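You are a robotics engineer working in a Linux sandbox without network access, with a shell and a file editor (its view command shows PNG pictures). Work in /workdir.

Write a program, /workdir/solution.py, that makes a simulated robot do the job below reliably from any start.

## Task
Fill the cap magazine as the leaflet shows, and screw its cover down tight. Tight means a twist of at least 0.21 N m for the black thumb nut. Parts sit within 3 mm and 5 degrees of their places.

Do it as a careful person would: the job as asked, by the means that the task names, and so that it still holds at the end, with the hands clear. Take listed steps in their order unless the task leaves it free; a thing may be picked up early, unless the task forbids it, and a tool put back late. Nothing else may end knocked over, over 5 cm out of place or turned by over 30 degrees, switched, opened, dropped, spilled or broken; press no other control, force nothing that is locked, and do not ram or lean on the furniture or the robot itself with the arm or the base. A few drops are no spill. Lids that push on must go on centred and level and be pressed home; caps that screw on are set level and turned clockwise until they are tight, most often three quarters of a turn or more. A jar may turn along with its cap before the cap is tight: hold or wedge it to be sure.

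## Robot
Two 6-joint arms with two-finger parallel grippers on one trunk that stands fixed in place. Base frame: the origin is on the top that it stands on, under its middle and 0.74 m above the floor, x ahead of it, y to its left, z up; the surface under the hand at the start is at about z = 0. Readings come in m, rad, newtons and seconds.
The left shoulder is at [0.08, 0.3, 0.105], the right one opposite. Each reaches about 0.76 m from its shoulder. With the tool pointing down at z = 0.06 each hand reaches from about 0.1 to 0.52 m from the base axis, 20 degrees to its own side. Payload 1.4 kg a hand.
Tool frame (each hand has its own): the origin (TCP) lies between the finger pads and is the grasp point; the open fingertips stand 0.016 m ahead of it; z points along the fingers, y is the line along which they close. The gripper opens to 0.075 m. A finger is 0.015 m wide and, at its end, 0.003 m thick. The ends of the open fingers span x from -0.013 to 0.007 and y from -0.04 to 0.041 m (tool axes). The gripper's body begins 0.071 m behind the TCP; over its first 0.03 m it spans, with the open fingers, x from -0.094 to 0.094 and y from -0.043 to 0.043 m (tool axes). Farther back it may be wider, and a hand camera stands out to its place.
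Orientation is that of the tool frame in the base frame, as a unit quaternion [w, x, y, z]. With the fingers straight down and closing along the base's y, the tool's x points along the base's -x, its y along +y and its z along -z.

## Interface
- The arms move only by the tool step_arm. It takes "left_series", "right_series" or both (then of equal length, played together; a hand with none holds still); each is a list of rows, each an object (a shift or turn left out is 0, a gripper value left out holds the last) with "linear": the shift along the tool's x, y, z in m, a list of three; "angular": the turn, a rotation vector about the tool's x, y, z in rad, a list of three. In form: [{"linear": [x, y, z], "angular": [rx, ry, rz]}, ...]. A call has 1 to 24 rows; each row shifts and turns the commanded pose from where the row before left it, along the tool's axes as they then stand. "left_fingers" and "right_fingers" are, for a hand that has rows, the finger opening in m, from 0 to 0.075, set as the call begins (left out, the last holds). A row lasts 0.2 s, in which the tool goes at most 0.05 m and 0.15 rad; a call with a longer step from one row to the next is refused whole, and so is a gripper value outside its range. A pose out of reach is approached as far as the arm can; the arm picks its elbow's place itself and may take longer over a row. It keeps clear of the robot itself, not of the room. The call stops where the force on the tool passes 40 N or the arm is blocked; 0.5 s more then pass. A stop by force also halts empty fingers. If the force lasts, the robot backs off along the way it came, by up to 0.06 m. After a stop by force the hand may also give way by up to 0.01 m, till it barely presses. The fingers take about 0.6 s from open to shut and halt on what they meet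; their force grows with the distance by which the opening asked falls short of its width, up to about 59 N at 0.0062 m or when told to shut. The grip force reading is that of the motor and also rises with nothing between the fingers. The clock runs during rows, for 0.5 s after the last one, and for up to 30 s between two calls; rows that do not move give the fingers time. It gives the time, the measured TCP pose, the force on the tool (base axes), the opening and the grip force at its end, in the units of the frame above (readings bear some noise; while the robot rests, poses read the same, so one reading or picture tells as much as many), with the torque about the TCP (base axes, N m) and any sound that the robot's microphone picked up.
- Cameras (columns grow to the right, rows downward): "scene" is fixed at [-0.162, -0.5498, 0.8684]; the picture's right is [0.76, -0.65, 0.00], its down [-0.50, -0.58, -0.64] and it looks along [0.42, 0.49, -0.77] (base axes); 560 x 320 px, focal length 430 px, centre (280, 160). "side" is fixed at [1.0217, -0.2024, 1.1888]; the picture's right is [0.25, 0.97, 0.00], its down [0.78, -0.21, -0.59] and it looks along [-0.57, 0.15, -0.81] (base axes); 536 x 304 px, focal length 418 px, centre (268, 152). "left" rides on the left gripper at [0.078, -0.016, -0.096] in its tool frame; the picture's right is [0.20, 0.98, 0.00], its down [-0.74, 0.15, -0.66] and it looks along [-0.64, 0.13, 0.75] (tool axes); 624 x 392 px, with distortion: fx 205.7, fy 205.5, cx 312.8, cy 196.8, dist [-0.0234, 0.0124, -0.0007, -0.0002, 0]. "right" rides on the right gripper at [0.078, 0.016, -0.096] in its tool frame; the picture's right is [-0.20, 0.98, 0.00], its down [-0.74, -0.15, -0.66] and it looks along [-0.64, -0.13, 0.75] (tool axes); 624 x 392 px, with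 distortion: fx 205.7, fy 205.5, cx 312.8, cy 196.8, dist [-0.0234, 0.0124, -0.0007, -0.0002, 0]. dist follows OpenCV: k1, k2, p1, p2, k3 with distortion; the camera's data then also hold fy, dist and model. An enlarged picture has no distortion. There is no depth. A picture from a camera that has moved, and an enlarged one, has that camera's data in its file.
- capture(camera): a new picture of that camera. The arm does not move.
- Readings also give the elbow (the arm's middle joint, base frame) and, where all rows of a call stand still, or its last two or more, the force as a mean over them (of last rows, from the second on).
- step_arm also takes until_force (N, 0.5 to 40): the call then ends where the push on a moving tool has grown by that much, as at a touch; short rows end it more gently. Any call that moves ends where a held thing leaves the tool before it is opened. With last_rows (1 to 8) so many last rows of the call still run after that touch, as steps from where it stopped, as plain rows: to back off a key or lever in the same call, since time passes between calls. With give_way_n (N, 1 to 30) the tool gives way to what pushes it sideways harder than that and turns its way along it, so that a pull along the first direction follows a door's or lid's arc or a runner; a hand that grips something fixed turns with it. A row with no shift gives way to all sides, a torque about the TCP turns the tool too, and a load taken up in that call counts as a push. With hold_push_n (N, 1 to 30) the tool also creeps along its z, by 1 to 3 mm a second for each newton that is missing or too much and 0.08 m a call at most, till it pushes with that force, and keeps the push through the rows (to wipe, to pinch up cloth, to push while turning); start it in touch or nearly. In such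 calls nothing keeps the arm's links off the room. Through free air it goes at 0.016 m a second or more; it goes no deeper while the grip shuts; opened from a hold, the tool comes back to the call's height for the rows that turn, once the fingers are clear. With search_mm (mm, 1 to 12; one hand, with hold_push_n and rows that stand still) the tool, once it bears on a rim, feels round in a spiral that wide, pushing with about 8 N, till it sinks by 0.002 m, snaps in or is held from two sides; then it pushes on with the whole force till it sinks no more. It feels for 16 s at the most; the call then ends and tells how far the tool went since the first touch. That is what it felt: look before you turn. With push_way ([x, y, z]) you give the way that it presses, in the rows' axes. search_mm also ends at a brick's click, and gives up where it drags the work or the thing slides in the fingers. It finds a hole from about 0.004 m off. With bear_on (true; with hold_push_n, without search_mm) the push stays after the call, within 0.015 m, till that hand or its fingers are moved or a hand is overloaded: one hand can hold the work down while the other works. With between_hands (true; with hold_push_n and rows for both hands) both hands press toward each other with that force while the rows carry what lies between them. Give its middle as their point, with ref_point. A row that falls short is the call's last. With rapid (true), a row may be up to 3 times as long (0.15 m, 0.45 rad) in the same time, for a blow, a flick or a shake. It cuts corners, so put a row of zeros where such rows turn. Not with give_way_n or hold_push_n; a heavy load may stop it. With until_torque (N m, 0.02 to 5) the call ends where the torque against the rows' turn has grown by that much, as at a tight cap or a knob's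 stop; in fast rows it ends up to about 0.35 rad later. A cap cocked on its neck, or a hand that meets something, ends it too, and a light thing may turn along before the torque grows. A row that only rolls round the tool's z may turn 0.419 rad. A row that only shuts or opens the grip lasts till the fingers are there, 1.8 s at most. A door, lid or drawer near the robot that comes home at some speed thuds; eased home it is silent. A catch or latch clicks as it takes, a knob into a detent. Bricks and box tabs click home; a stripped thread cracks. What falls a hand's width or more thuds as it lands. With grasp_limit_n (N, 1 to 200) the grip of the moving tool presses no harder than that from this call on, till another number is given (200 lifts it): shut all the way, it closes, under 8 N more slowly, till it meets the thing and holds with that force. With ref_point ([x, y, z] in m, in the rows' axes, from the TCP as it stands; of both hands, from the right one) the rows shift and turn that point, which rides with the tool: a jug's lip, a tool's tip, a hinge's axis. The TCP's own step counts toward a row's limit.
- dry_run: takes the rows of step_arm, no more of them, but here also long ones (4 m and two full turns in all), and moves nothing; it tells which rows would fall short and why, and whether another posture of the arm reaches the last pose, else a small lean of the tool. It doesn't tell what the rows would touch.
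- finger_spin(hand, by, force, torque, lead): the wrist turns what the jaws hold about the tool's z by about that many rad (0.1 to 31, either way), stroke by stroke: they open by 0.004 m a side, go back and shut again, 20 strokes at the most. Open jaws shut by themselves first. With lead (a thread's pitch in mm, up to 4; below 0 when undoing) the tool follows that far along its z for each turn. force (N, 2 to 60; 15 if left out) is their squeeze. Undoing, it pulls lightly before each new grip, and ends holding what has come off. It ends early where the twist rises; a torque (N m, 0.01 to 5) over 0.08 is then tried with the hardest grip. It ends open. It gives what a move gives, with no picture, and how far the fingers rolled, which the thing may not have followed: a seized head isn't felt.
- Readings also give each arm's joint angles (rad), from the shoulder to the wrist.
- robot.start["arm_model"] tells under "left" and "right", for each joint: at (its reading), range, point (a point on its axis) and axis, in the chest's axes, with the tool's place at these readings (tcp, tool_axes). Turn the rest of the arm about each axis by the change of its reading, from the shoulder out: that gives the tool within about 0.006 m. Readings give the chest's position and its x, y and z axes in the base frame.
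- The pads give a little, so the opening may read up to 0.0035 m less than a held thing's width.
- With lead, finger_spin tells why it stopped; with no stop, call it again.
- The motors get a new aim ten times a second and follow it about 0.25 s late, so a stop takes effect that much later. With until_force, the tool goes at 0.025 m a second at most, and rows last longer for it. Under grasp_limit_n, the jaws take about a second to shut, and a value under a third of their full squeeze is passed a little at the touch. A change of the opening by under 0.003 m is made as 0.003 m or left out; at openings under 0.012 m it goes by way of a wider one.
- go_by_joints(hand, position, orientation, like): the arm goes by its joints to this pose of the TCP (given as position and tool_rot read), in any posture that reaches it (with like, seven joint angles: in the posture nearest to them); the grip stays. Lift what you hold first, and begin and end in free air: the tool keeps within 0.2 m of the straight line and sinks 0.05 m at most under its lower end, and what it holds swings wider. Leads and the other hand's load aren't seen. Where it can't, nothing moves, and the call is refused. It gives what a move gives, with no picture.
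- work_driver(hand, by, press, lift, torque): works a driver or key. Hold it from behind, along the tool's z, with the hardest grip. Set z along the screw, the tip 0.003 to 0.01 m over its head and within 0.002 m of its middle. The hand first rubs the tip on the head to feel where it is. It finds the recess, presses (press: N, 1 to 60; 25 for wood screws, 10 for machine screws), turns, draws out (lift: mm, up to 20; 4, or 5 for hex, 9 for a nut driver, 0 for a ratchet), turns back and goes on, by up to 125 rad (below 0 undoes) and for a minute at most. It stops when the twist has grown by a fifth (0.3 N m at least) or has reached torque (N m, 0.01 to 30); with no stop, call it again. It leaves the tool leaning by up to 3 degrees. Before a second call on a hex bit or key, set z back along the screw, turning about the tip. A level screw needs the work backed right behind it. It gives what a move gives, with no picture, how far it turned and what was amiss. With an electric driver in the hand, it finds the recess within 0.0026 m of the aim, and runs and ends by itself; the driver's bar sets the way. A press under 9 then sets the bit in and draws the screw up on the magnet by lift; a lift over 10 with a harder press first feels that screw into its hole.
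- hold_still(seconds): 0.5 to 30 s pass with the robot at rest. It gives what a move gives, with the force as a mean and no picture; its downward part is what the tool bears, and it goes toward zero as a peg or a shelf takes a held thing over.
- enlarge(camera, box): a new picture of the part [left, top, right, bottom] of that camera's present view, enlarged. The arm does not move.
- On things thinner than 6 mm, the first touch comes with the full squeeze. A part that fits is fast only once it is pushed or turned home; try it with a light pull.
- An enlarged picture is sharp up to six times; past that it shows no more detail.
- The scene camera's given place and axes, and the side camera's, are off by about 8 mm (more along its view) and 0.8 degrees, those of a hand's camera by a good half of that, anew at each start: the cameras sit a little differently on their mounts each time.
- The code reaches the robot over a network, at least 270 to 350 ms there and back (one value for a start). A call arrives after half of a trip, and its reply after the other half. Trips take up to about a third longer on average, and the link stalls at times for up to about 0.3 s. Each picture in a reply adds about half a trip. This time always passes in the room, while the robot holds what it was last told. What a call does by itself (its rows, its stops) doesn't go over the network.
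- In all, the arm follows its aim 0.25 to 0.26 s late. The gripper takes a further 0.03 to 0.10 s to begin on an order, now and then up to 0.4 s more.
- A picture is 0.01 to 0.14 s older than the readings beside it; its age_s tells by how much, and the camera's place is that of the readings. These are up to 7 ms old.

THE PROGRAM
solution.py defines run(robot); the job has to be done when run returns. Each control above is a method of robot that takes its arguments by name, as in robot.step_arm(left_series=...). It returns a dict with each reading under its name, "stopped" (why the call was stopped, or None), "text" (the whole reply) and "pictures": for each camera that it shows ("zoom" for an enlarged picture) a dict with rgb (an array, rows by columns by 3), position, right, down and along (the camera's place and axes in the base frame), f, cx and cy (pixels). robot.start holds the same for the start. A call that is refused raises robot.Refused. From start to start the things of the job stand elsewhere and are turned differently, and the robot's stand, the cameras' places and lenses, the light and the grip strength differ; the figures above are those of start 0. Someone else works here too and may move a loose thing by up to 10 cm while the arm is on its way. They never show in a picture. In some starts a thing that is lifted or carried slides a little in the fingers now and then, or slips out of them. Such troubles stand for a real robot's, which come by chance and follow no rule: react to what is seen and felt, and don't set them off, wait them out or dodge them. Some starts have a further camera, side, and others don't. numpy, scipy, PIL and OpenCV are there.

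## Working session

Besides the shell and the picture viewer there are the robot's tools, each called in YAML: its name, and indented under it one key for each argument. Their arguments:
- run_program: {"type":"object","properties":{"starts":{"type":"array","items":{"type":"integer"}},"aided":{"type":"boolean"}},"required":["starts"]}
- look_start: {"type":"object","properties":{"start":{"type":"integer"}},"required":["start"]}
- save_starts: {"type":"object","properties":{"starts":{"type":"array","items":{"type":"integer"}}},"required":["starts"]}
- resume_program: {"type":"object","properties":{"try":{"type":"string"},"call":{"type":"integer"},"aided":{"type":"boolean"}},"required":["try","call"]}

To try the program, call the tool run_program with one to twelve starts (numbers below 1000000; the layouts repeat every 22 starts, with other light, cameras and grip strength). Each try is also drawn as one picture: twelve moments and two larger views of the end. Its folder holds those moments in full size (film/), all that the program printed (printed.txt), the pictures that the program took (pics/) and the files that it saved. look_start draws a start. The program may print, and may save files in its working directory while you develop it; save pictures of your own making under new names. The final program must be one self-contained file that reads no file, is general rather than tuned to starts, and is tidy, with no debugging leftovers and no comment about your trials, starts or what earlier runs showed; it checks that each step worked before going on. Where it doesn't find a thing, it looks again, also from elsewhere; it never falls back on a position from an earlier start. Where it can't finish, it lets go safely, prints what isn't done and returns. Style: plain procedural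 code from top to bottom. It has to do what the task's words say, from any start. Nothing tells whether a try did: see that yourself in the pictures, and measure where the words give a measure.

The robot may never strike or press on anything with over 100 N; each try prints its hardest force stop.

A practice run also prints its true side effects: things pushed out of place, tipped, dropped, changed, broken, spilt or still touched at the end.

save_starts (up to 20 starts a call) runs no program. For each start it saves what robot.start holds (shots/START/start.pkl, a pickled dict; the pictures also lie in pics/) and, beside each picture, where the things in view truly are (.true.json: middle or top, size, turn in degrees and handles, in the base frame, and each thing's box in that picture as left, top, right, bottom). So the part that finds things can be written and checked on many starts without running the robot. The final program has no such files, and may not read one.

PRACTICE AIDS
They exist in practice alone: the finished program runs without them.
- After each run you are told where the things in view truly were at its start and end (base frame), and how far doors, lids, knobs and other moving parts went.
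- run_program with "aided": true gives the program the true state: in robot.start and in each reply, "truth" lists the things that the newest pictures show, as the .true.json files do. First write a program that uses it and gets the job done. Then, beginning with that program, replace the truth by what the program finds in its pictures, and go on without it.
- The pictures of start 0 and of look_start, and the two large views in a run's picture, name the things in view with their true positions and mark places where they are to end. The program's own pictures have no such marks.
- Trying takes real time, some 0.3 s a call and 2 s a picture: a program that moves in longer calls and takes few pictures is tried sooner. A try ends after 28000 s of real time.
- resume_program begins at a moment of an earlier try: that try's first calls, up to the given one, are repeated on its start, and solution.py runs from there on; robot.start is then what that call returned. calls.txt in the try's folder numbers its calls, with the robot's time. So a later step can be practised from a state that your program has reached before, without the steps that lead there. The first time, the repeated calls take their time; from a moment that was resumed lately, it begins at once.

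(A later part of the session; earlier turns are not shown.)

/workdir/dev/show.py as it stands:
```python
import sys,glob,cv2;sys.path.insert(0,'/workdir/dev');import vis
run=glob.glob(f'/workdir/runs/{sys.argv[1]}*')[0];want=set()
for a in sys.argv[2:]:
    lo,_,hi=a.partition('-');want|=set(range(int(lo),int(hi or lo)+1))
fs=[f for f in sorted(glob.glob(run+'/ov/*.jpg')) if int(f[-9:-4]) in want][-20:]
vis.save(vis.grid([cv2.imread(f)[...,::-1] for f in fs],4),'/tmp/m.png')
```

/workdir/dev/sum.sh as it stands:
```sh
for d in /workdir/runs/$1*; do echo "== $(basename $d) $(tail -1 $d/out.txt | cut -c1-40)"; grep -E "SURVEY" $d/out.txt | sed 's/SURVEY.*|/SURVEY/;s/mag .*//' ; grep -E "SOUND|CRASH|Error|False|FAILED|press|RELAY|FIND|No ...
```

```bash
cd /workdir && for s in 0 4 5 6 14 15 17 19 20; do bash dev/sum.sh 029_start$s/ 110 14 | grep -v wind_up; grep wind_up runs/029_start$s/out.txt | awk '{printf $4" "}'; echo; done 2>&1 | cut -c1-150
```

```text
tail: cannot open '/workdir/runs/029_start0/calls.txt/out.txt' for reading: Not a directory
grep: /workdir/runs/029_start0/calls.txt/out.txt: Not a directory
grep: /workdir/runs/029_start0/calls.txt/out.txt: Not a directory
tail: cannot open '/workdir/runs/029_start0/ck_1.pkl/out.txt' for reading: Not a directory
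grep: /workdir/runs/029_start0/ck_1.pkl/out.txt: Not a directory
grep: /workdir/runs/029_start0/ck_1.pkl/out.txt: Not a directory
tail: cannot open '/workdir/runs/029_start0/ck_10.pkl/out.txt' for reading: Not a directory
grep: /workdir/runs/029_start0/ck_10.pkl/out.txt: Not a directory
grep: /workdir/runs/029_start0/ck_10.pkl/out.txt: Not a directory
tail: cannot open '/workdir/runs/029_start0/ck_11.pkl/out.txt' for reading: Not a directory
grep: /workdir/runs/029_start0/ck_11.pkl/out.txt: Not a directory
grep: /workdir/runs/029_start0/ck_11.pkl/out.txt: Not a directory
tail: cannot open '/workdir/runs/029_start0/ck_12.pkl/out.txt' for reading: Not a directory
grep: /workdir/runs/029_start0/ck_12.pkl/out.txt: Not a directory
grep: /workdir/runs/029_start0/ck_12.pkl/out.txt: Not a directory
tail: cannot open '/workdir/runs/029_start0/ck_13.pkl/out.txt' for reading: Not a directory
grep: /workdir/runs/029_start0/ck_13.pkl/out.txt: Not a directory
grep: /workdir/runs/029_start0/ck_13.pkl/out.txt: Not a directory
tail: cannot open '/workdir/runs/029_start0/ck_14.pkl/out.txt' for reading: Not a directory
grep: /workdir/runs/029_start0/ck_14.pkl/out.txt: Not a directory
grep: /workdir/runs/029_start0/ck_14.pkl/out.txt: Not a directory
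tail: cannot open '/workdir/runs/029_start0/ck_15.pkl/out.txt' for reading: Not a directory
grep: /workdir/runs/029_start0/ck_15.pkl/out.txt: Not a directory
grep: /workdir/runs/029_start0/ck_15.pkl/out.txt: Not a directory
tail: cannot open '/workdir/runs/029_start0/ck_2.pkl/out.txt' for reading: Not a directory
grep: /workdir/runs/029_start0/ck_2.pkl/out.txt: Not a directory
grep: /workdir/runs/029_start0/ck_2.pkl/out.txt: Not a directory
tail: cannot open '/workdir/runs/029_start0/ck_3.pkl/out.txt' for reading: Not a directory
grep: /workdir/runs/029_start0/ck_3.pkl/out.txt: Not a directory
grep: /workdir/runs/029_start0/ck_3.pkl/out.txt: Not a directory
tail: cannot open '/workdir/runs/029_start0/ck_4.pkl/out.txt' for reading: Not a directory
grep: /workdir/runs/029_start0/ck_4.pkl/out.txt: Not a directory
grep: /workdir/runs/029_start0/ck_4.pkl/out.txt: Not a directory
tail: cannot open '/workdir/runs/029_start0/ck_5.pkl/out.txt' for reading: Not a directory
grep: /workdir/runs/029_start0/ck_5.pkl/out.txt: Not a directory
grep: /workdir/runs/029_start0/ck_5.pkl/out.txt: Not a directory
tail: cannot open '/workdir/runs/029_start0/ck_6.pkl/out.txt' for reading: Not a directory
grep: /workdir/runs/029_start0/ck_6.pkl/out.txt: Not a directory
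grep: /workdir/runs/029_start0/ck_6.pkl/out.txt: Not a directory
tail: cannot open '/workdir/runs/029_start0/ck_7.pkl/out.txt' for reading: Not a directory
grep: /workdir/runs/029_start0/ck_7.pkl/out.txt: Not a directory
grep: /workdir/runs/029_start0/ck_7.pkl/out.txt: Not a directory
tail: cannot open '/workdir/runs/029_start0/ck_8.pkl/out.txt' for reading: Not a directory
grep: /workdir/runs/029_start0/ck_8.pkl/out.txt: Not a directory
grep: /workdir/runs/029_start0/ck_8.pkl/out.txt: Not a directory
tail: cannot open '/workdir/runs/029_start0/ck_9.pkl/out.txt' for reading: Not a directory
grep: /workdir/runs/029_start0/ck_9.pkl/out.txt: Not a directory
grep: /workdir/runs/029_start0/ck_9.pkl/out.txt: Not a directory
tail: cannot open '/workdir/runs/029_start0/ck_survey.pkl/out.txt' for reading: Not a directory
grep: /workdir/runs/029_start0/ck_survey.pkl/out.txt: Not a directory
grep: /workdir/runs/029_start0/ck_survey.pkl/out.txt: Not a directory
tail: cannot open '/workdir/runs/029_start0/film/out.txt' for reading: No such file or directory
grep: /workdir/runs/029_start0/film/out.txt: No such file or directory
grep: /workdir/runs/029_start0/film/out.txt: No such file or directory
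tail: cannot open '/workdir/runs/029_start0/film.png/out.txt' for reading: Not a directory
grep: /workdir/runs/029_start0/film.png/out.txt: Not a directory
grep: /workdir/runs/029_start0/film.png/out.txt: Not a directory
tail: cannot open '/workdir/runs/029_start0/out.txt/out.txt' for reading: Not a directory
grep: /workdir/runs/029_start0/out.txt/out.txt: Not a directory
grep: /workdir/runs/029_start0/out.txt/out.txt: Not a directory
tail: cannot open '/workdir/runs/029_start0/ov/out.txt' for reading: No such file or directory
grep: /workdir/runs/029_start0/ov/out.txt: No such file or directory
grep: /workdir/runs/029_start0/ov/out.txt: No such file or directory
tail: cannot open '/workdir/runs/029_start0/pics/out.txt' for reading: No such file or directory
grep: /workdir/runs/029_start0/pics/out.txt: No such file or directory
grep: /workdir/runs/029_start0/pics/out.txt: No such file or directory
tail: cannot open '/workdir/runs/029_start0/printed.txt/out.txt' for reading: Not a directory
grep: /workdir/runs/029_start0/printed.txt/out.txt: Not a directory
grep: /workdir/runs/029_start0/printed.txt/out.txt: Not a directory
tail: cannot open '/workdir/runs/029_start0/rec/out.txt' for reading: No such file or directory
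grep: /workdir/runs/029_start0/rec/out.txt: No such file or directory
grep: /workdir/runs/029_start0/rec/out.txt: No such file or directory
tail: cannot open '/workdir/runs/029_start0/solution.py/out.txt' for reading: Not a directory
grep: /workdir/runs/029_start0/solution.py/out.txt: Not a directory
grep: /workdir/runs/029_start0/solution.py/out.txt: Not a directory
== calls.txt 
== ck_1.pkl 
== ck_10.pkl 
== ck_11.pkl 
== ck_12.pkl 
== ck_13.pkl 
== ck_14.pkl 
== ck_15.pkl 
== ck_2.pkl 
== ck_3.pkl 
== ck_4.pkl 
== ck_5.pkl 
== ck_6.pkl 
== ck_7.pkl 
== ck_8.pkl 
== ck_9.pkl 
== ck_survey.pkl 
== film 
== film.png 
== out.txt 
== ov 
== pics 
== printed.txt 
== rec 
== solution.py 
0.335 0.37 
tail: cannot open '/workdir/runs/029_start4/calls.txt/out.txt' for reading: Not a directory
grep: /workdir/runs/029_start4/calls.txt/out.txt: Not a directory
grep: /workdir/runs/029_start4/calls.txt/out.txt: Not a directory
tail: cannot open '/workdir/runs/029_start4/ck_1.pkl/out.txt' for reading: Not a directory
grep: /workdir/runs/029_start4/ck_1.pkl/out.txt: Not a directory
grep: /workdir/runs/029_start4/ck_1.pkl/out.txt: Not a directory
tail: cannot open '/workdir/runs/029_start4/ck_10.pkl/out.txt' for reading: Not a directory
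grep: /workdir/runs/029_start4/ck_10.pkl/out.txt: Not a directory
grep: /workdir/runs/029_start4/ck_10.pkl/out.txt: Not a directory
tail: cannot open '/workdir/runs/029_start4/ck_11.pkl/out.txt' for reading: Not a directory
grep: /workdir/runs/029_start4/ck_11.pkl/out.txt: Not a directory
grep: /workdir/runs/029_start4/ck_11.pkl/out.txt: Not a directory
tail: cannot open '/workdir/runs/029_start4/ck_12.pkl/out.txt' for reading: Not a directory
grep: /workdir/runs/029_start4/ck_12.pkl/out.txt: Not a directory
grep: /workdir/runs/029_start4/ck_12.pkl/out.txt: Not a directory
tail: cannot open '/workdir/runs/029_start4/ck_13.pkl/out.txt' for reading: Not a directory
grep: /workdir/runs/029_start4/ck_13.pkl/out.txt: Not a directory
grep: /workdir/runs/029_start4/ck_13.pkl/out.txt: Not a directory
tail: cannot open '/workdir/runs/029_start4/ck_14.pkl/out.txt' for reading: Not a directory
grep: /workdir/runs/029_start4/ck_14.pkl/out.txt: Not a directory
grep: /workdir/runs/029_start4/ck_14.pkl/out.txt: Not a directory
tail: cannot open '/workdir/runs/029_start4/ck_15.pkl/out.txt' for reading: Not a directory
grep: /workdir/runs/029_start4/ck_15.pkl/out.txt: Not a directory
grep: /workdir/runs/029_start4/ck_15.pkl/out.txt: Not a directory
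tail: cannot open '/workdir/runs/029_start4/ck_2.pkl/out.txt' for reading: Not a directory
grep: /workdir/runs/029_start4/ck_2.pkl/out.txt: Not a directory
grep: /workdir/runs/029_start4/ck_2.pkl/out.txt: Not a directory
tail: cannot open '/workdir/runs/029_start4/ck_3.pkl/out.txt' for reading: Not a directory
grep: /workdir/runs/029_start4/ck_3.pkl/out.txt: Not a directory
grep: /workdir/runs/029_start4/ck_3.pkl/out.txt: Not a directory
tail: cannot open '/workdir/runs/029_start4/ck_4.pkl/out.txt' for reading: Not a directory
grep: /workdir/runs/029_start4/ck_4.pkl/out.txt: Not a directory
grep: /workdir/runs/029_start4/ck_4.pkl/out.txt: Not a directory
tail: cannot open '/workdir/runs/029_start4/ck_5.pkl/out.txt' for reading: Not a directory
grep: /workdir/runs/029_start4/ck_5.pkl/out.txt: Not a directory
grep: /workdir/runs/029_start4/ck_5.pkl/out.txt: Not a directory
tail: cannot open '/workdir/runs/029_start4/ck_6.pkl/out.txt' for reading: Not a directory
grep: /workdir/runs/029_start4/ck_6.pkl/out.txt: Not a directory
grep: /workdir/runs/029_start4/ck_6.pkl/out.txt: Not a directory
tail: cannot open '/workdir/runs/029_start4/ck_7.pkl/out.txt' for reading: Not a directory
grep: /workdir/runs/029_start4/ck_7.pkl/out.txt: Not a directory
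grep: /workdir/runs/029_start4/ck_7.pkl/out.txt: Not a directory
tail: cannot open '/workdir/runs/029_start4/ck_8.pkl/out.txt' for reading: Not a directory
grep: /workdir/runs/029_start4/ck_8.pkl/out.txt: Not a directory
grep: /workdir/runs/029_start4/ck_8.pkl/out.txt: Not a directory
tail: cannot open '/workdir/runs/029_start4/ck_9.pkl/out.txt' for reading: Not a directory
grep: /workdir/runs/029_start4/ck_9.pkl/out.txt: Not a directory
grep: /workdir/runs/029_start4/ck_9.pkl/out.txt: Not a directory
tail: cannot open '/workdir/runs/029_start4/ck_survey.pkl/out.txt' for reading: Not a directory
grep: /workdir/runs/029_start4/ck_survey.pkl/out.txt: Not a directory
grep: /workdir/runs/029_start4/ck_survey.pkl/out.txt: Not a directory
tail: cannot open '/workdir/runs/029_start4/film/out.txt' for reading: No such file or directory
grep: /workdir/runs/029_start4/film/out.txt: No such file or directory
grep: /workdir/runs/029_start4/film/out.txt: No such file or directory
tail: cannot open '/workdir/runs/029_start4/film.png/out.txt' for reading: Not a directory
grep: /workdir/runs/029_start4/film.png/out.txt: Not a directory
grep: /workdir/runs/029_start4/film.png/out.txt: Not a directory
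tail: cannot open '/workdir/runs/029_start4/out.txt/out.txt' for reading: Not a directory
grep: /workdir/runs/029_start4/out.txt/out.txt: Not a directory
grep: /workdir/runs/029_start4/out.txt/out.txt: Not a directory
tail: cannot open '/workdir/runs/029_start4/ov/out.txt' for reading: No such file or directory
grep: /workdir/runs/029_start4/ov/out.txt: No such file or directory
grep: /workdir/runs/029_start4/ov/out.txt: No such file or directory
tail: cannot open '/workdir/runs/029_start4/pics/out.txt' for reading: No such file or directory
grep: /workdir/runs/029_start4/pics/out.txt: No such file or directory
grep: /workdir/runs/029_start4/pics/out.txt: No such file or directory
tail: cannot open '/workdir/runs/029_start4/printed.txt/out.txt' for reading: Not a directory
grep: /workdir/runs/029_start4/printed.txt/out.txt: Not a directory
grep: /workdir/runs/029_start4/printed.txt/out.txt: Not a directory
tail: cannot open '/workdir/runs/029_start4/rec/out.txt' for reading: No such file or directory
grep: /workdir/runs/029_start4/rec/out.txt: No such file or directory
grep: /workdir/runs/029_start4/rec/out.txt: No such file or directory
tail: cannot open '/workdir/runs/029_start4/solution.py/out.txt' for reading: Not a directory
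grep: /workdir/runs/029_start4/solution.py/out.txt: Not a directory
grep: /workdir/runs/029_start4/solution.py/out.txt: Not a directory
== calls.txt 
== ck_1.pkl 
== ck_10.pkl 
== ck_11.pkl 
== ck_12.pkl 
== ck_13.pkl 
== ck_14.pkl 
== ck_15.pkl 
== ck_2.pkl 
== ck_3.pkl 
== ck_4.pkl 
== ck_5.pkl 
== ck_6.pkl 
== ck_7.pkl 
== ck_8.pkl 
== ck_9.pkl 
== ck_survey.pkl 
== film 
== film.png 
== out.txt 
== ov 
== pics 
== printed.txt 
== rec 
== solution.py 
0.335 0.385 
tail: cannot open '/workdir/runs/029_start5/calls.txt/out.txt' for reading: Not a directory
grep: /workdir/runs/029_start5/calls.txt/out.txt: Not a directory
grep: /workdir/runs/029_start5/calls.txt/out.txt: Not a directory
tail: cannot open '/workdir/runs/029_start5/ck_1.pkl/out.txt' for reading: Not a directory
grep: /workdir/runs/029_start5/ck_1.pkl/out.txt: Not a directory
grep: /workdir/runs/029_start5/ck_1.pkl/out.txt: Not a directory
tail: cannot open '/workdir/runs/029_start5/ck_10.pkl/out.txt' for reading: Not a directory
grep: /workdir/runs/029_start5/ck_10.pkl/out.txt: Not a directory
grep: /workdir/runs/029_start5/ck_10.pkl/out.txt: Not a directory
tail: cannot open '/workdir/runs/029_start5/ck_11.pkl/out.txt' for reading: Not a directory
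grep: /workdir/runs/029_start5/ck_11.pkl/out.txt: Not a directory
grep: /workdir/runs/029_start5/ck_11.pkl/out.txt: Not a directory
tail: cannot open '/workdir/runs/029_start5/ck_12.pkl/out.txt' for reading: Not a directory
grep: /workdir/runs/029_start5/ck_12.pkl/out.txt: Not a directory
grep: /workdir/runs/029_start5/ck_12.pkl/out.txt: Not a directory
tail: cannot open '/workdir/runs/029_start5/ck_13.pkl/out.txt' for reading: Not a directory
grep: /workdir/runs/029_start5/ck_13.pkl/out.txt: Not a directory
grep: /workdir/runs/029_start5/ck_13.pkl/out.txt: Not a directory
tail: cannot open '/workdir/runs/029_start5/ck_14.pkl/out.txt' for reading: Not a directory
grep: /workdir/runs/029_start5/ck_14.pkl/out.txt: Not a directory
grep: /workdir/runs/029_start5/ck_14.pkl/out.txt: Not a directory
tail: cannot open '/workdir/runs/029_start5/ck_15.pkl/out.txt' for reading: Not a directory
grep: /workdir/runs/029_start5/ck_15.pkl/out.txt: Not a directory
grep: /workdir/runs/029_start5/ck_15.pkl/out.txt: Not a directory
tail: cannot open '/workdir/runs/029_start5/ck_2.pkl/out.txt' for reading: Not a directory
grep: /workdir/runs/029_start5/ck_2.pkl/out.txt: Not a directory
grep: /workdir/runs/029_start5/ck_2.pkl/out.txt: Not a directory
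tail: cannot open '/workdir/runs/029_start5/ck_3.pkl/out.txt' for reading: Not a directory
grep: /workdir/runs/029_start5/ck_3.pkl/out.txt: Not a directory
grep: /workdir/runs/029_start5/ck_3.pkl/out.txt: Not a directory
tail: cannot open '/workdir/runs/029_start5/ck_4.pkl/out.txt' for reading: Not a directory
grep: /workdir/runs/029_start5/ck_4.pkl/out.txt: Not a directory
grep: /workdir/runs/029_start5/ck_4.pkl/out.txt: Not a directory
tail: cannot open '/workdir/runs/029_start5/ck_5.pkl/out.txt' for reading: Not a directory
grep: /workdir/runs/029_start5/ck_5.pkl/out.txt: Not a directory
grep: /workdir/runs/029_start5/ck_5.pkl/out.txt: Not a directory
tail: cannot open '/workdir/runs/029_start5/ck_6.pkl/out.txt' for reading: Not a directory
grep: /workdir/runs/029_start5/ck_6.pkl/out.txt: Not a directory
grep: /workdir/runs/029_start5/ck_6.pkl/out.txt: Not a directory
tail: cannot open '/workdir/runs/029_start5/ck_7.pkl/out.txt' for reading: Not a directory
grep: /workdir/runs/029_start5/ck_7.pkl/out.txt: Not a directory
grep: /workdir/runs/029_start5/ck_7.pkl/out.txt: Not a directory
< truncated lines 245-649 >
...xt' for reading: Not a directory
grep: /workdir/runs/029_start17/ck_8.pkl/out.txt: Not a directory
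grep: /workdir/runs/029_start17/ck_8.pkl/out.txt: Not a directory
tail: cannot open '/workdir/runs/029_start17/ck_9.pkl/out.txt' for reading: Not a directory
grep: /workdir/runs/029_start17/ck_9.pkl/out.txt: Not a directory
grep: /workdir/runs/029_start17/ck_9.pkl/out.txt: Not a directory
tail: cannot open '/workdir/runs/029_start17/ck_survey.pkl/out.txt' for reading: Not a directory
grep: /workdir/runs/029_start17/ck_survey.pkl/out.txt: Not a directory
grep: /workdir/runs/029_start17/ck_survey.pkl/out.txt: Not a directory
tail: cannot open '/workdir/runs/029_start17/film/out.txt' for reading: No such file or directory
grep: /workdir/runs/029_start17/film/out.txt: No such file or directory
grep: /workdir/runs/029_start17/film/out.txt: No such file or directory
tail: cannot open '/workdir/runs/029_start17/film.png/out.txt' for reading: Not a directory
grep: /workdir/runs/029_start17/film.png/out.txt: Not a directory
grep: /workdir/runs/029_start17/film.png/out.txt: Not a directory
tail: cannot open '/workdir/runs/029_start17/out.txt/out.txt' for reading: Not a directory
grep: /workdir/runs/029_start17/out.txt/out.txt: Not a directory
grep: /workdir/runs/029_start17/out.txt/out.txt: Not a directory
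tail: cannot open '/workdir/runs/029_start17/ov/out.txt' for reading: No such file or directory
grep: /workdir/runs/029_start17/ov/out.txt: No such file or directory
grep: /workdir/runs/029_start17/ov/out.txt: No such file or directory
tail: cannot open '/workdir/runs/029_start17/pics/out.txt' for reading: No such file or directory
grep: /workdir/runs/029_start17/pics/out.txt: No such file or directory
grep: /workdir/runs/029_start17/pics/out.txt: No such file or directory
tail: cannot open '/workdir/runs/029_start17/printed.txt/out.txt' for reading: Not a directory
grep: /workdir/runs/029_start17/printed.txt/out.txt: Not a directory
grep: /workdir/runs/029_start17/printed.txt/out.txt: Not a directory
tail: cannot open '/workdir/runs/029_start17/rec/out.txt' for reading: No such file or directory
grep: /workdir/runs/029_start17/rec/out.txt: No such file or directory
grep: /workdir/runs/029_start17/rec/out.txt: No such file or directory
tail: cannot open '/workdir/runs/029_start17/solution.py/out.txt' for reading: Not a directory
grep: /workdir/runs/029_start17/solution.py/out.txt: Not a directory
grep: /workdir/runs/029_start17/solution.py/out.txt: Not a directory
== calls.txt 
== ck_1.pkl 
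== ck_10.pkl 
== ck_11.pkl 
== ck_12.pkl 
== ck_13.pkl 
== ck_14.pkl 
== ck_15.pkl 
== ck_2.pkl 
== ck_3.pkl 
== ck_4.pkl 
== ck_5.pkl 
== ck_6.pkl 
== ck_7.pkl 
== ck_8.pkl 
== ck_9.pkl 
== ck_survey.pkl 
== film 
== film.png 
== out.txt 
== ov 
== pics 
== printed.txt 
== rec 
== solution.py 
0.35 0.335 
tail: cannot open '/workdir/runs/029_start19/calls.txt/out.txt' for reading: Not a directory
grep: /workdir/runs/029_start19/calls.txt/out.txt: Not a directory
grep: /workdir/runs/029_start19/calls.txt/out.txt: Not a directory
tail: cannot open '/workdir/runs/029_start19/ck_1.pkl/out.txt' for reading: Not a directory
grep: /workdir/runs/029_start19/ck_1.pkl/out.txt: Not a directory
grep: /workdir/runs/029_start19/ck_1.pkl/out.txt: Not a directory
tail: cannot open '/workdir/runs/029_start19/ck_10.pkl/out.txt' for reading: Not a directory
grep: /workdir/runs/029_start19/ck_10.pkl/out.txt: Not a directory
grep: /workdir/runs/029_start19/ck_10.pkl/out.txt: Not a directory
tail: cannot open '/workdir/runs/029_start19/ck_11.pkl/out.txt' for reading: Not a directory
grep: /workdir/runs/029_start19/ck_11.pkl/out.txt: Not a directory
grep: /workdir/runs/029_start19/ck_11.pkl/out.txt: Not a directory
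tail: cannot open '/workdir/runs/029_start19/ck_12.pkl/out.txt' for reading: Not a directory
grep: /workdir/runs/029_start19/ck_12.pkl/out.txt: Not a directory
grep: /workdir/runs/029_start19/ck_12.pkl/out.txt: Not a directory
tail: cannot open '/workdir/runs/029_start19/ck_13.pkl/out.txt' for reading: Not a directory
grep: /workdir/runs/029_start19/ck_13.pkl/out.txt: Not a directory
grep: /workdir/runs/029_start19/ck_13.pkl/out.txt: Not a directory
tail: cannot open '/workdir/runs/029_start19/ck_14.pkl/out.txt' for reading: Not a directory
grep: /workdir/runs/029_start19/ck_14.pkl/out.txt: Not a directory
grep: /workdir/runs/029_start19/ck_14.pkl/out.txt: Not a directory
tail: cannot open '/workdir/runs/029_start19/ck_15.pkl/out.txt' for reading: Not a directory
grep: /workdir/runs/029_start19/ck_15.pkl/out.txt: Not a directory
grep: /workdir/runs/029_start19/ck_15.pkl/out.txt: Not a directory
tail: cannot open '/workdir/runs/029_start19/ck_2.pkl/out.txt' for reading: Not a directory
grep: /workdir/runs/029_start19/ck_2.pkl/out.txt: Not a directory
grep: /workdir/runs/029_start19/ck_2.pkl/out.txt: Not a directory
tail: cannot open '/workdir/runs/029_start19/ck_3.pkl/out.txt' for reading: Not a directory
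grep: /workdir/runs/029_start19/ck_3.pkl/out.txt: Not a directory
grep: /workdir/runs/029_start19/ck_3.pkl/out.txt: Not a directory
tail: cannot open '/workdir/runs/029_start19/ck_4.pkl/out.txt' for reading: Not a directory
grep: /workdir/runs/029_start19/ck_4.pkl/out.txt: Not a directory
grep: /workdir/runs/029_start19/ck_4.pkl/out.txt: Not a directory
tail: cannot open '/workdir/runs/029_start19/ck_5.pkl/out.txt' for reading: Not a directory
grep: /workdir/runs/029_start19/ck_5.pkl/out.txt: Not a directory
grep: /workdir/runs/029_start19/ck_5.pkl/out.txt: Not a directory
tail: cannot open '/workdir/runs/029_start19/ck_6.pkl/out.txt' for reading: Not a directory
grep: /workdir/runs/029_start19/ck_6.pkl/out.txt: Not a directory
grep: /workdir/runs/029_start19/ck_6.pkl/out.txt: Not a directory
tail: cannot open '/workdir/runs/029_start19/ck_7.pkl/out.txt' for reading: Not a directory
grep: /workdir/runs/029_start19/ck_7.pkl/out.txt: Not a directory
grep: /workdir/runs/029_start19/ck_7.pkl/out.txt: Not a directory
tail: cannot open '/workdir/runs/029_start19/ck_8.pkl/out.txt' for reading: Not a directory
grep: /workdir/runs/029_start19/ck_8.pkl/out.txt: Not a directory
grep: /workdir/runs/029_start19/ck_8.pkl/out.txt: Not a directory
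tail: cannot open '/workdir/runs/029_start19/ck_9.pkl/out.txt' for reading: Not a directory
grep: /workdir/runs/029_start19/ck_9.pkl/out.txt: Not a directory
grep: /workdir/runs/029_start19/ck_9.pkl/out.txt: Not a directory
tail: cannot open '/workdir/runs/029_start19/ck_survey.pkl/out.txt' for reading: Not a directory
grep: /workdir/runs/029_start19/ck_survey.pkl/out.txt: Not a directory
grep: /workdir/runs/029_start19/ck_survey.pkl/out.txt: Not a directory
tail: cannot open '/workdir/runs/029_start19/film/out.txt' for reading: No such file or directory
grep: /workdir/runs/029_start19/film/out.txt: No such file or directory
grep: /workdir/runs/029_start19/film/out.txt: No such file or directory
tail: cannot open '/workdir/runs/029_start19/film.png/out.txt' for reading: Not a directory
grep: /workdir/runs/029_start19/film.png/out.txt: Not a directory
grep: /workdir/runs/029_start19/film.png/out.txt: Not a directory
tail: cannot open '/workdir/runs/029_start19/out.txt/out.txt' for reading: Not a directory
grep: /workdir/runs/029_start19/out.txt/out.txt: Not a directory
grep: /workdir/runs/029_start19/out.txt/out.txt: Not a directory
tail: cannot open '/workdir/runs/029_start19/ov/out.txt' for reading: No such file or directory
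grep: /workdir/runs/029_start19/ov/out.txt: No such file or directory
grep: /workdir/runs/029_start19/ov/out.txt: No such file or directory
tail: cannot open '/workdir/runs/029_start19/pics/out.txt' for reading: No such file or directory
grep: /workdir/runs/029_start19/pics/out.txt: No such file or directory
grep: /workdir/runs/029_start19/pics/out.txt: No such file or directory
tail: cannot open '/workdir/runs/029_start19/printed.txt/out.txt' for reading: Not a directory
grep: /workdir/runs/029_start19/printed.txt/out.txt: Not a directory
grep: /workdir/runs/029_start19/printed.txt/out.txt: Not a directory
tail: cannot open '/workdir/runs/029_start19/rec/out.txt' for reading: No such file or directory
grep: /workdir/runs/029_start19/rec/out.txt: No such file or directory
grep: /workdir/runs/029_start19/rec/out.txt: No such file or directory
tail: cannot open '/workdir/runs/029_start19/solution.py/out.txt' for reading: Not a directory
grep: /workdir/runs/029_start19/solution.py/out.txt: Not a directory
grep: /workdir/runs/029_start19/solution.py/out.txt: Not a directory
== calls.txt 
== ck_1.pkl 
== ck_10.pkl 
== ck_11.pkl 
== ck_12.pkl 
== ck_13.pkl 
== ck_14.pkl 
== ck_15.pkl 
== ck_2.pkl 
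== ck_3.pkl 
== ck_4.pkl 
== ck_5.pkl 
== ck_6.pkl 
== ck_7.pkl 
== ck_8.pkl 
== ck_9.pkl 
== ck_survey.pkl 
== film 
== film.png 
== out.txt 
== ov 
== pics 
== printed.txt 
== rec 
== solution.py 
0.24 0.25 0.355 
tail: cannot open '/workdir/runs/029_start20/calls.txt/out.txt' for reading: Not a directory
grep: /workdir/runs/029_start20/calls.txt/out.txt: Not a directory
grep: /workdir/runs/029_start20/calls.txt/out.txt: Not a directory
tail: cannot open '/workdir/runs/029_start20/ck_1.pkl/out.txt' for reading: Not a directory
grep: /workdir/runs/029_start20/ck_1.pkl/out.txt: Not a directory
grep: /workdir/runs/029_start20/ck_1.pkl/out.txt: Not a directory
tail: cannot open '/workdir/runs/029_start20/ck_10.pkl/out.txt' for reading: Not a directory
grep: /workdir/runs/029_start20/ck_10.pkl/out.txt: Not a directory
grep: /workdir/runs/029_start20/ck_10.pkl/out.txt: Not a directory
tail: cannot open '/workdir/runs/029_start20/ck_11.pkl/out.txt' for reading: Not a directory
grep: /workdir/runs/029_start20/ck_11.pkl/out.txt: Not a directory
grep: /workdir/runs/029_start20/ck_11.pkl/out.txt: Not a directory
tail: cannot open '/workdir/runs/029_start20/ck_12.pkl/out.txt' for reading: Not a directory
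grep: /workdir/runs/029_start20/ck_12.pkl/out.txt: Not a directory
grep: /workdir/runs/029_start20/ck_12.pkl/out.txt: Not a directory
tail: cannot open '/workdir/runs/029_start20/ck_13.pkl/out.txt' for reading: Not a directory
grep: /workdir/runs/029_start20/ck_13.pkl/out.txt: Not a directory
grep: /workdir/runs/029_start20/ck_13.pkl/out.txt: Not a directory
tail: cannot open '/workdir/runs/029_start20/ck_14.pkl/out.txt' for reading: Not a directory
grep: /workdir/runs/029_start20/ck_14.pkl/out.txt: Not a directory
grep: /workdir/runs/029_start20/ck_14.pkl/out.txt: Not a directory
tail: cannot open '/workdir/runs/029_start20/ck_15.pkl/out.txt' for reading: Not a directory
grep: /workdir/runs/029_start20/ck_15.pkl/out.txt: Not a directory
grep: /workdir/runs/029_start20/ck_15.pkl/out.txt: Not a directory
tail: cannot open '/workdir/runs/029_start20/ck_2.pkl/out.txt' for reading: Not a directory
grep: /workdir/runs/029_start20/ck_2.pkl/out.txt: Not a directory
grep: /workdir/runs/029_start20/ck_2.pkl/out.txt: Not a directory
tail: cannot open '/workdir/runs/029_start20/ck_3.pkl/out.txt' for reading: Not a directory
grep: /workdir/runs/029_start20/ck_3.pkl/out.txt: Not a directory
grep: /workdir/runs/029_start20/ck_3.pkl/out.txt: Not a directory
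tail: cannot open '/workdir/runs/029_start20/ck_4.pkl/out.txt' for reading: Not a directory
grep: /workdir/runs/029_start20/ck_4.pkl/out.txt: Not a directory
grep: /workdir/runs/029_start20/ck_4.pkl/out.txt: Not a directory
tail: cannot open '/workdir/runs/029_start20/ck_5.pkl/out.txt' for reading: Not a directory
grep: /workdir/runs/029_start20/ck_5.pkl/out.txt: Not a directory
grep: /workdir/runs/029_start20/ck_5.pkl/out.txt: Not a directory
tail: cannot open '/workdir/runs/029_start20/ck_6.pkl/out.txt' for reading: Not a directory
grep: /workdir/runs/029_start20/ck_6.pkl/out.txt: Not a directory
grep: /workdir/runs/029_start20/ck_6.pkl/out.txt: Not a directory
tail: cannot open '/workdir/runs/029_start20/ck_7.pkl/out.txt' for reading: Not a directory
grep: /workdir/runs/029_start20/ck_7.pkl/out.txt: Not a directory
grep: /workdir/runs/029_start20/ck_7.pkl/out.txt: Not a directory
tail: cannot open '/workdir/runs/029_start20/ck_8.pkl/out.txt' for reading: Not a directory
grep: /workdir/runs/029_start20/ck_8.pkl/out.txt: Not a directory
grep: /workdir/runs/029_start20/ck_8.pkl/out.txt: Not a directory
tail: cannot open '/workdir/runs/029_start20/ck_9.pkl/out.txt' for reading: Not a directory
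grep: /workdir/runs/029_start20/ck_9.pkl/out.txt: Not a directory
grep: /workdir/runs/029_start20/ck_9.pkl/out.txt: Not a directory
tail: cannot open '/workdir/runs/029_start20/ck_survey.pkl/out.txt' for reading: Not a directory
grep: /workdir/runs/029_start20/ck_survey.pkl/out.txt: Not a directory
grep: /workdir/runs/029_start20/ck_survey.pkl/out.txt: Not a directory
tail: cannot open '/workdir/runs/029_start20/film/out.txt' for reading: No such file or directory
grep: /workdir/runs/029_start20/film/out.txt: No such file or directory
grep: /workdir/runs/029_start20/film/out.txt: No such file or directory
tail: cannot open '/workdir/runs/029_start20/film.png/out.txt' for reading: Not a directory
grep: /workdir/runs/029_start20/film.png/out.txt: Not a directory
grep: /workdir/runs/029_start20/film.png/out.txt: Not a directory
tail: cannot open '/workdir/runs/029_start20/out.txt/out.txt' for reading: Not a directory
grep: /workdir/runs/029_start20/out.txt/out.txt: Not a directory
grep: /workdir/runs/029_start20/out.txt/out.txt: Not a directory
tail: cannot open '/workdir/runs/029_start20/ov/out.txt' for reading: No such file or directory
grep: /workdir/runs/029_start20/ov/out.txt: No such file or directory
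grep: /workdir/runs/029_start20/ov/out.txt: No such file or directory
tail: cannot open '/workdir/runs/029_start20/pics/out.txt' for reading: No such file or directory
grep: /workdir/runs/029_start20/pics/out.txt: No such file or directory
grep: /workdir/runs/029_start20/pics/out.txt: No such file or directory
tail: cannot open '/workdir/runs/029_start20/printed.txt/out.txt' for reading: Not a directory
grep: /workdir/runs/029_start20/printed.txt/out.txt: Not a directory
grep: /workdir/runs/029_start20/printed.txt/out.txt: Not a directory
tail: cannot open '/workdir/runs/029_start20/rec/out.txt' for reading: No such file or directory
grep: /workdir/runs/029_start20/rec/out.txt: No such file or directory
grep: /workdir/runs/029_start20/rec/out.txt: No such file or directory
tail: cannot open '/workdir/runs/029_start20/solution.py/out.txt' for reading: Not a directory
grep: /workdir/runs/029_start20/solution.py/out.txt: Not a directory
grep: /workdir/runs/029_start20/solution.py/out.txt: Not a directory
== calls.txt 
== ck_1.pkl 
== ck_10.pkl 
== ck_11.pkl 
== ck_12.pkl 
== ck_13.pkl 
== ck_14.pkl 
== ck_15.pkl 
== ck_2.pkl 
== ck_3.pkl 
== ck_4.pkl 
== ck_5.pkl 
== ck_6.pkl 
== ck_7.pkl 
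== ck_8.pkl 
== ck_9.pkl 
== ck_survey.pkl 
== film 
== film.png 
== out.txt 
== ov 
== pics 
== printed.txt 
== rec 
== solution.py 
0.36 0.325 
```

```bash
cd /workdir && cat > dev/sum.sh <<'E'
# usage: sum.sh RUN "starts" [width] [lines]
for s in $2; do d=/workdir/runs/$1_start$s; [ -f $d/out.txt ] || continue; echo "== $s $(tail -1 $d/out.txt | cut -c1-40) | $(grep SURVEY $d/out.txt | sed 's/SURVEY.*|//;s/mag .*//') twist $(grep wind_up $d/out.txt | awk '{printf $4" "}')"; grep -E "SOUND|CRASH|Error|False|FAILED|press|RELAY|FIND|None|TRUE_UP|STOP|TIPPING|FELL|SET DOWN" $d/out.txt | grep -vE "torque grew|follow False|it sank|fallen .*None" | sed 's/np.float64//g;s/array//g;s/  */ /g'| cut -c1-${3:-130} | head -${4:-12}; done 2>&1 | head -90
E
bash dev/sum.sh 029 "1 12 16" 170 14; bash dev/sum.sh 029 "0 4 5 6 14 15 17 19 20" 100 7
```

```text
== 1 [781 1039] CHECKPOINT fail 781 | [249 230]  {}  twist 
[687 790] push_home False [ 0.6 0.6 11.9 10.2 -21.6 3.7] F [1.6, 3.0, 5.4]
[706 826] press (8,) {'search_mm': 4} F [-2.4, -5.8, 2.7]
[711 848] press (14,) {'search_mm': 4} F [-1.5, -4.7, 1.4]
[721 876] press (22,) {'search_mm': 4} F [-1.4, -4.4, 5.1]
[722 877] push_home False [ -11.5 7.5 8.2 -3.7 -100.3 -21.1] F [0.5, 1.6, 13.6]
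[740 912] press (8,) {'search_mm': 4} F [-1.1, -3.0, 2.0]
[744 933] press (14,) {'search_mm': 4} F [-0.2, -0.1, 2.8]
[748 954] press (22,) {'search_mm': 4} F [-1.5, -1.1, 2.7]
[749 956] push_home False [ 0.5 -2. 5.2 51.5 -76.6 -29.4] F [-0.5, 2.6, 10.6]
[768 992] press (8,) {'search_mm': 4} F [0.1, -3.1, 2.8]
[774 1015] press (14,) {'search_mm': 4} F [0.4, -2.5, 0.4]
[779 1035] press (22,) {'search_mm': 4} F [-3.4, -5.9, 2.9]
[780 1037] push_home False [ -5.3 26.3 8.3 2.9 -97.8 -4.2] F [0.2, -0.7, 11.7]
[781 1039] FIT cover False 12
== 12 [602 626] CHECKPOINT fail 602 | [400 366]  {'cover': 1}  twist 
[602 626] RELAY dome [0.126 0.279] None
[602 626] FIT dome False 6
== 16 [638 718] CHECKPOINT fail 638 | [243 214]  {}  twist 
[534 583] push_home False [-0.7 -0.6 8.3 -1.8 0.8 2.2] F [0.9, 1.6, 2.4]
[555 621] press (8,) {'search_mm': 4} F [-0.4, -2.3, 0.6]
[576 645] TRUE_UP True green 0.054598522554494044
[638 718] RELAY flat [0.365 0.096] None
[638 718] FIT flat False 11
== 0 [1029 1460] CHECKPOINT 15 1029 | [249 209]  {}  twist 0.335 0.37 
[662 717] TRUE_UP True green -0.004992278609091461
[692 758] push_home False [ 1.1 -0.3 11.4 -10.6 -14.1 -0.1] F [0.2, 0.0, 2.2]
[711 794] press (8,) {'search_mm': 4} F [-3.4, 3.8, 1.1]
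[716 815] press (14,) {'search_mm': 4} F [-3.3, 2.9, 2.5]
[725 841] press (22,) {'search_mm': 4} F [-5.7, 3.4, -2.6]
[726 842] push_home False [-15.3 27.4 9.8 -22.2 -40.4 26. ] F [-0.3, -3.7, 9.5]
[743 876] press (8,) {'search_mm': 4} F [-4.2, 4.2, 2.4]
== 4 [862 1180] CHECKPOINT 15 862 | [247 214]  {'flat': 1}  twist 0.335 0.385 
[479 514] pick flat False open 32.0 right 0.27 16 [ 0.314 -0.338]
[479 514] FIND AGAIN flat [ 0.313 -0.343 0.064] lacking False [([ 0.124, -0.217]), ([ 0.327, -0.461]
[573 630] pick flat False open 32.3 right 0.75 16 [ 0.496 -0.368]
[576 633] FIND AGAIN flat [ 0.49 -0.367 0.065] lacking False [([ 0.326, -0.461]), ([ 0.484, -0.434])
== 5 [933 1379] CHECKPOINT 15 933 | [235 208]  {}  twist 0.335 0.36 
[422 450] push_home False [ 1.8 -1.5 8.8 -9.7 -9.1 -4.6] F [0.7, -0.3, 5.2]
[490 537] TRUE_UP True blue 0.01273028325613268
[674 770] push_home False [ 0.1 0.2 10. -4.2 -10.6 -6.9] F [2.5, -3.6, 10.4]
[692 805] press (8,) {'search_mm': 4} F [-2.3, -0.9, 0.8]
[696 826] press (14,) {'search_mm': 4} F [-2.2, 0.1, 2.0]
[701 848] press (22,) {'search_mm': 4} F [-3.8, 3.7, 2.2]
[702 850] push_home False [ -4.2 17.1 9.2 8.8 -37.4 -8.3] F [-0.8, -0.2, 9.8]
== 6 [857 1190] CHECKPOINT 15 857 | [232 203]  {}  twist 0.34 0.41 
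[462 494] seen_in_seat False dome
[747 947] RELAY nut [ 0.306 -0.244] (([ 0.29, -0.09]), (0.9999041983957526))
[771 980] SET DOWN [ 0.29 -0.09] True
[771 980] FIND AGAIN nut [ 0.292 -0.089 0.054] lacking False [([ 0.292, -0.089])]
== 14 [906 1212] CHECKPOINT 15 906 | [254 206]  {}  twist 0.36 0.25 
[297 273] pick green False open 39.9 right 0.65 16 [ 0.319 -0.332]
[300 276] FIND AGAIN green [ 0.314 -0.337 0.07 ] lacking False [([ 0.294, -0.268])]
== 15 [836 1151] CHECKPOINT 15 836 | [252 216]  {}  twist 0.4 0.36 
== 17 [865 1159] CHECKPOINT 15 865 | [258 216]  {}  twist 0.35 0.335 
== 19 [914 1267] CHECKPOINT 15 914 | [236 214]  {}  twist 0.24 0.25 0.355 
[424 464] push_home False [ 0.9 -1.4 9.6 -7.9 -4.3 1.6] F [-3.6, 3.2, 1.9]
[526 586] pick flat False open 5.5 right 0.87 8 [ 0.201 -0.203]
[527 587] STOP step_arm stopped in row 1 (right hand): the held thing left the tool; the commanded p
[527 587] travel FAILED right (([ 0.65 , -0.197, 2.231, 0.947, 0.004, 0.041]), None)
[527 587] SET DOWN [ 0.231 -0.179] False
[530 589] FIND AGAIN flat [ 0.199 -0.204 0.06 ] lacking False [([ 0.306, -0.179]), ([ 0.266, -0.231]
[707 806] catch_thread False [ 0.8 -0.3 18. ] F [1.1, -0.4, -1.5]
== 20 [904 1257] CHECKPOINT 15 904 | [235 206]  {}  twist 0.36 0.325 
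[246 230] STOP step_arm stopped in row 8 (left hand): the held thing left the tool; the commanded po
[246 230] travel FAILED left (([-0.519, -0.087, 1.891, 1.057, -0.042, -0.151]), None)
[246 230] line_up None
[249 232] FIND AGAIN blue [0.269 0.258 0.11 ] lacking False [([0.259, 0.285])]
[258 247] STOP step_arm stopped in row 4 (left hand): the held thing left the tool; the commanded po
[258 247] travel FAILED left (([-0.535, -0.076, 1.877, 1.084, 0.113, 0.4 ]), None)
[258 247] line_up None
```

```bash
cd /workdir && sed -n '/CHECKPOINT 12 /,$p' runs/029_start1/out.txt | sed 's/np.float64//g;s/array//g;s/  */ /g' | cut -c1-190 | head -32; python3 dev/show.py 029_start1 675-700
```

```text
[662 760] CHECKPOINT 12 662
[662 760] spin [(0.5), (-0.3)]
[664 764] match cover share 0.95 d [ 4.9 -2.9 0.3 0. -4.6 0.5]
[669 769] match cover share 0.82 d [ 1.7 -2.9 0.8 0.7 -16.5 -1.3]
[676 778] load cover ok=True share 0.77 p [ 5.6 0.3 27.4] up [-0.38 0.004 -0.925] open 15.6
[676 778] pick cover True open 15.6 right 0.57 23 [0.462 0.018]
[678 781] match magazine share 0.93 d [-0.2 0.1 0.4 2.7 -1. -1.5]
[679 781] load cover ok=True share 0.71 p [ 5.6 0.4 27.2] up [-0.379 0.002 -0.926] open 15.6
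[683 785] match magazine share 0.93 d [ 0.1 -0.1 -0.2 2.3 1.1 -1.7]
[684 785] load cover ok=True share 0.71 p [ 5.7 0.5 27.2] up [-0.378 0.002 -0.926] open 15.6
[684 785] line_up [ 0. 0.6 15.8 3.1 -3.7 3.5]
[687 790] steps [ 2.4 0.9 14.3] 1N [ 1.5 -0.1 12.5] 4N [ 0.6 0.6 11.9] 5N
[687 790] push_home False [ 0.6 0.6 11.9 10.2 -21.6 3.7] F [1.6, 3.0, 5.4]
[690 793] match magazine share 0.93 d [ 1.3 -1.2 0.3 1.8 0.4 -4.4]
[691 793] load cover ok=True share 0.68 p [ 5.7 0.3 27.4] up [-0.381 0.007 -0.924] open 15.6
[695 798] match magazine share 0.93 d [ 0.8 -1. -0.2 2.1 1.3 -3.8]
[696 798] load cover ok=True share 0.73 p [ 5.7 0.3 27. ] up [-0.379 0.005 -0.926] open 15.6
[698 801] line_up [-0.1 0.5 15.4 -0.6 -2.7 2.6]
[706 826] press (8,) {'search_mm': 4} F [-2.4, -5.8, 2.7]
[711 848] press (14,) {'search_mm': 4} F [-1.5, -4.7, 1.4]
[721 876] press (22,) {'search_mm': 4} F [-1.4, -4.4, 5.1]
[722 877] steps [ 1.7 0.3 15. ] -0N [ 0.1 -0.6 11.8] 2N [ 0. -0.3 11.5] 7N [-4.7 6. 10.7] 13N [-9.9 3.3 9.7] 9N [-11.5 7.5 8.2] 14N
[722 877] push_home False [ -11.5 7.5 8.2 -3.7 -100.3 -21.1] F [0.5, 1.6, 13.6]
[725 880] match magazine share 0.92 d [ 0.8 -1.1 -0.2 0.4 1.9 -1.2]
[726 880] load cover ok=True share 0.78 p [ 5.3 0.3 25.6] up [-0.378 0.002 -0.926] open 15.6
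[731 886] match magazine share 0.93 d [ 0.5 -0.4 0.2 2.5 1.4 -2.2]
[732 886] load cover ok=True share 0.73 p [ 5.3 0.4 25.5] up [-0.378 0.001 -0.926] open 15.6
[733 888] line_up [ 0. 0.6 15.4 1.6 -2.8 -0.4]
[740 912] press (8,) {'search_mm': 4} F [-1.1, -3.0, 2.0]
[744 933] press (14,) {'search_mm': 4} F [-0.2, -0.1, 2.8]
[748 954] press (22,) {'search_mm': 4} F [-1.5, -1.1, 2.7]
[749 956] steps [ 0.4 1. 15.2] -2N [ 0.1 -0.1 11.8] -0N [ 0.4 -0.4 11.8] 4N [-0.9 -4.3 10.3] 8N [-0.3 -6.9 10. ] 8N [ 0.5 -2. 5.2] 11NTraceback (most recent call last):
  File "/workdir/dev/show.py", line 6, in <module>
    vis.save(vis.grid([cv2.imread(f)[...,::-1] for f in fs],4),'/tmp/m.png')
             ~~~~~~~~^^^^^^^^^^^^^^^^^^^^^^^^^^^^^^^^^^^^^^^^^
  File "/workdir/dev/vis.py", line 25, in grid
    H=max(i.shape[0] for i in ims);W=max(i.shape[1] for i in ims);M=np.zeros((H*((len(ims)+cols-1)//cols),W*cols,3),np.uint8)
ValueError: max() iterable argument is empty
```

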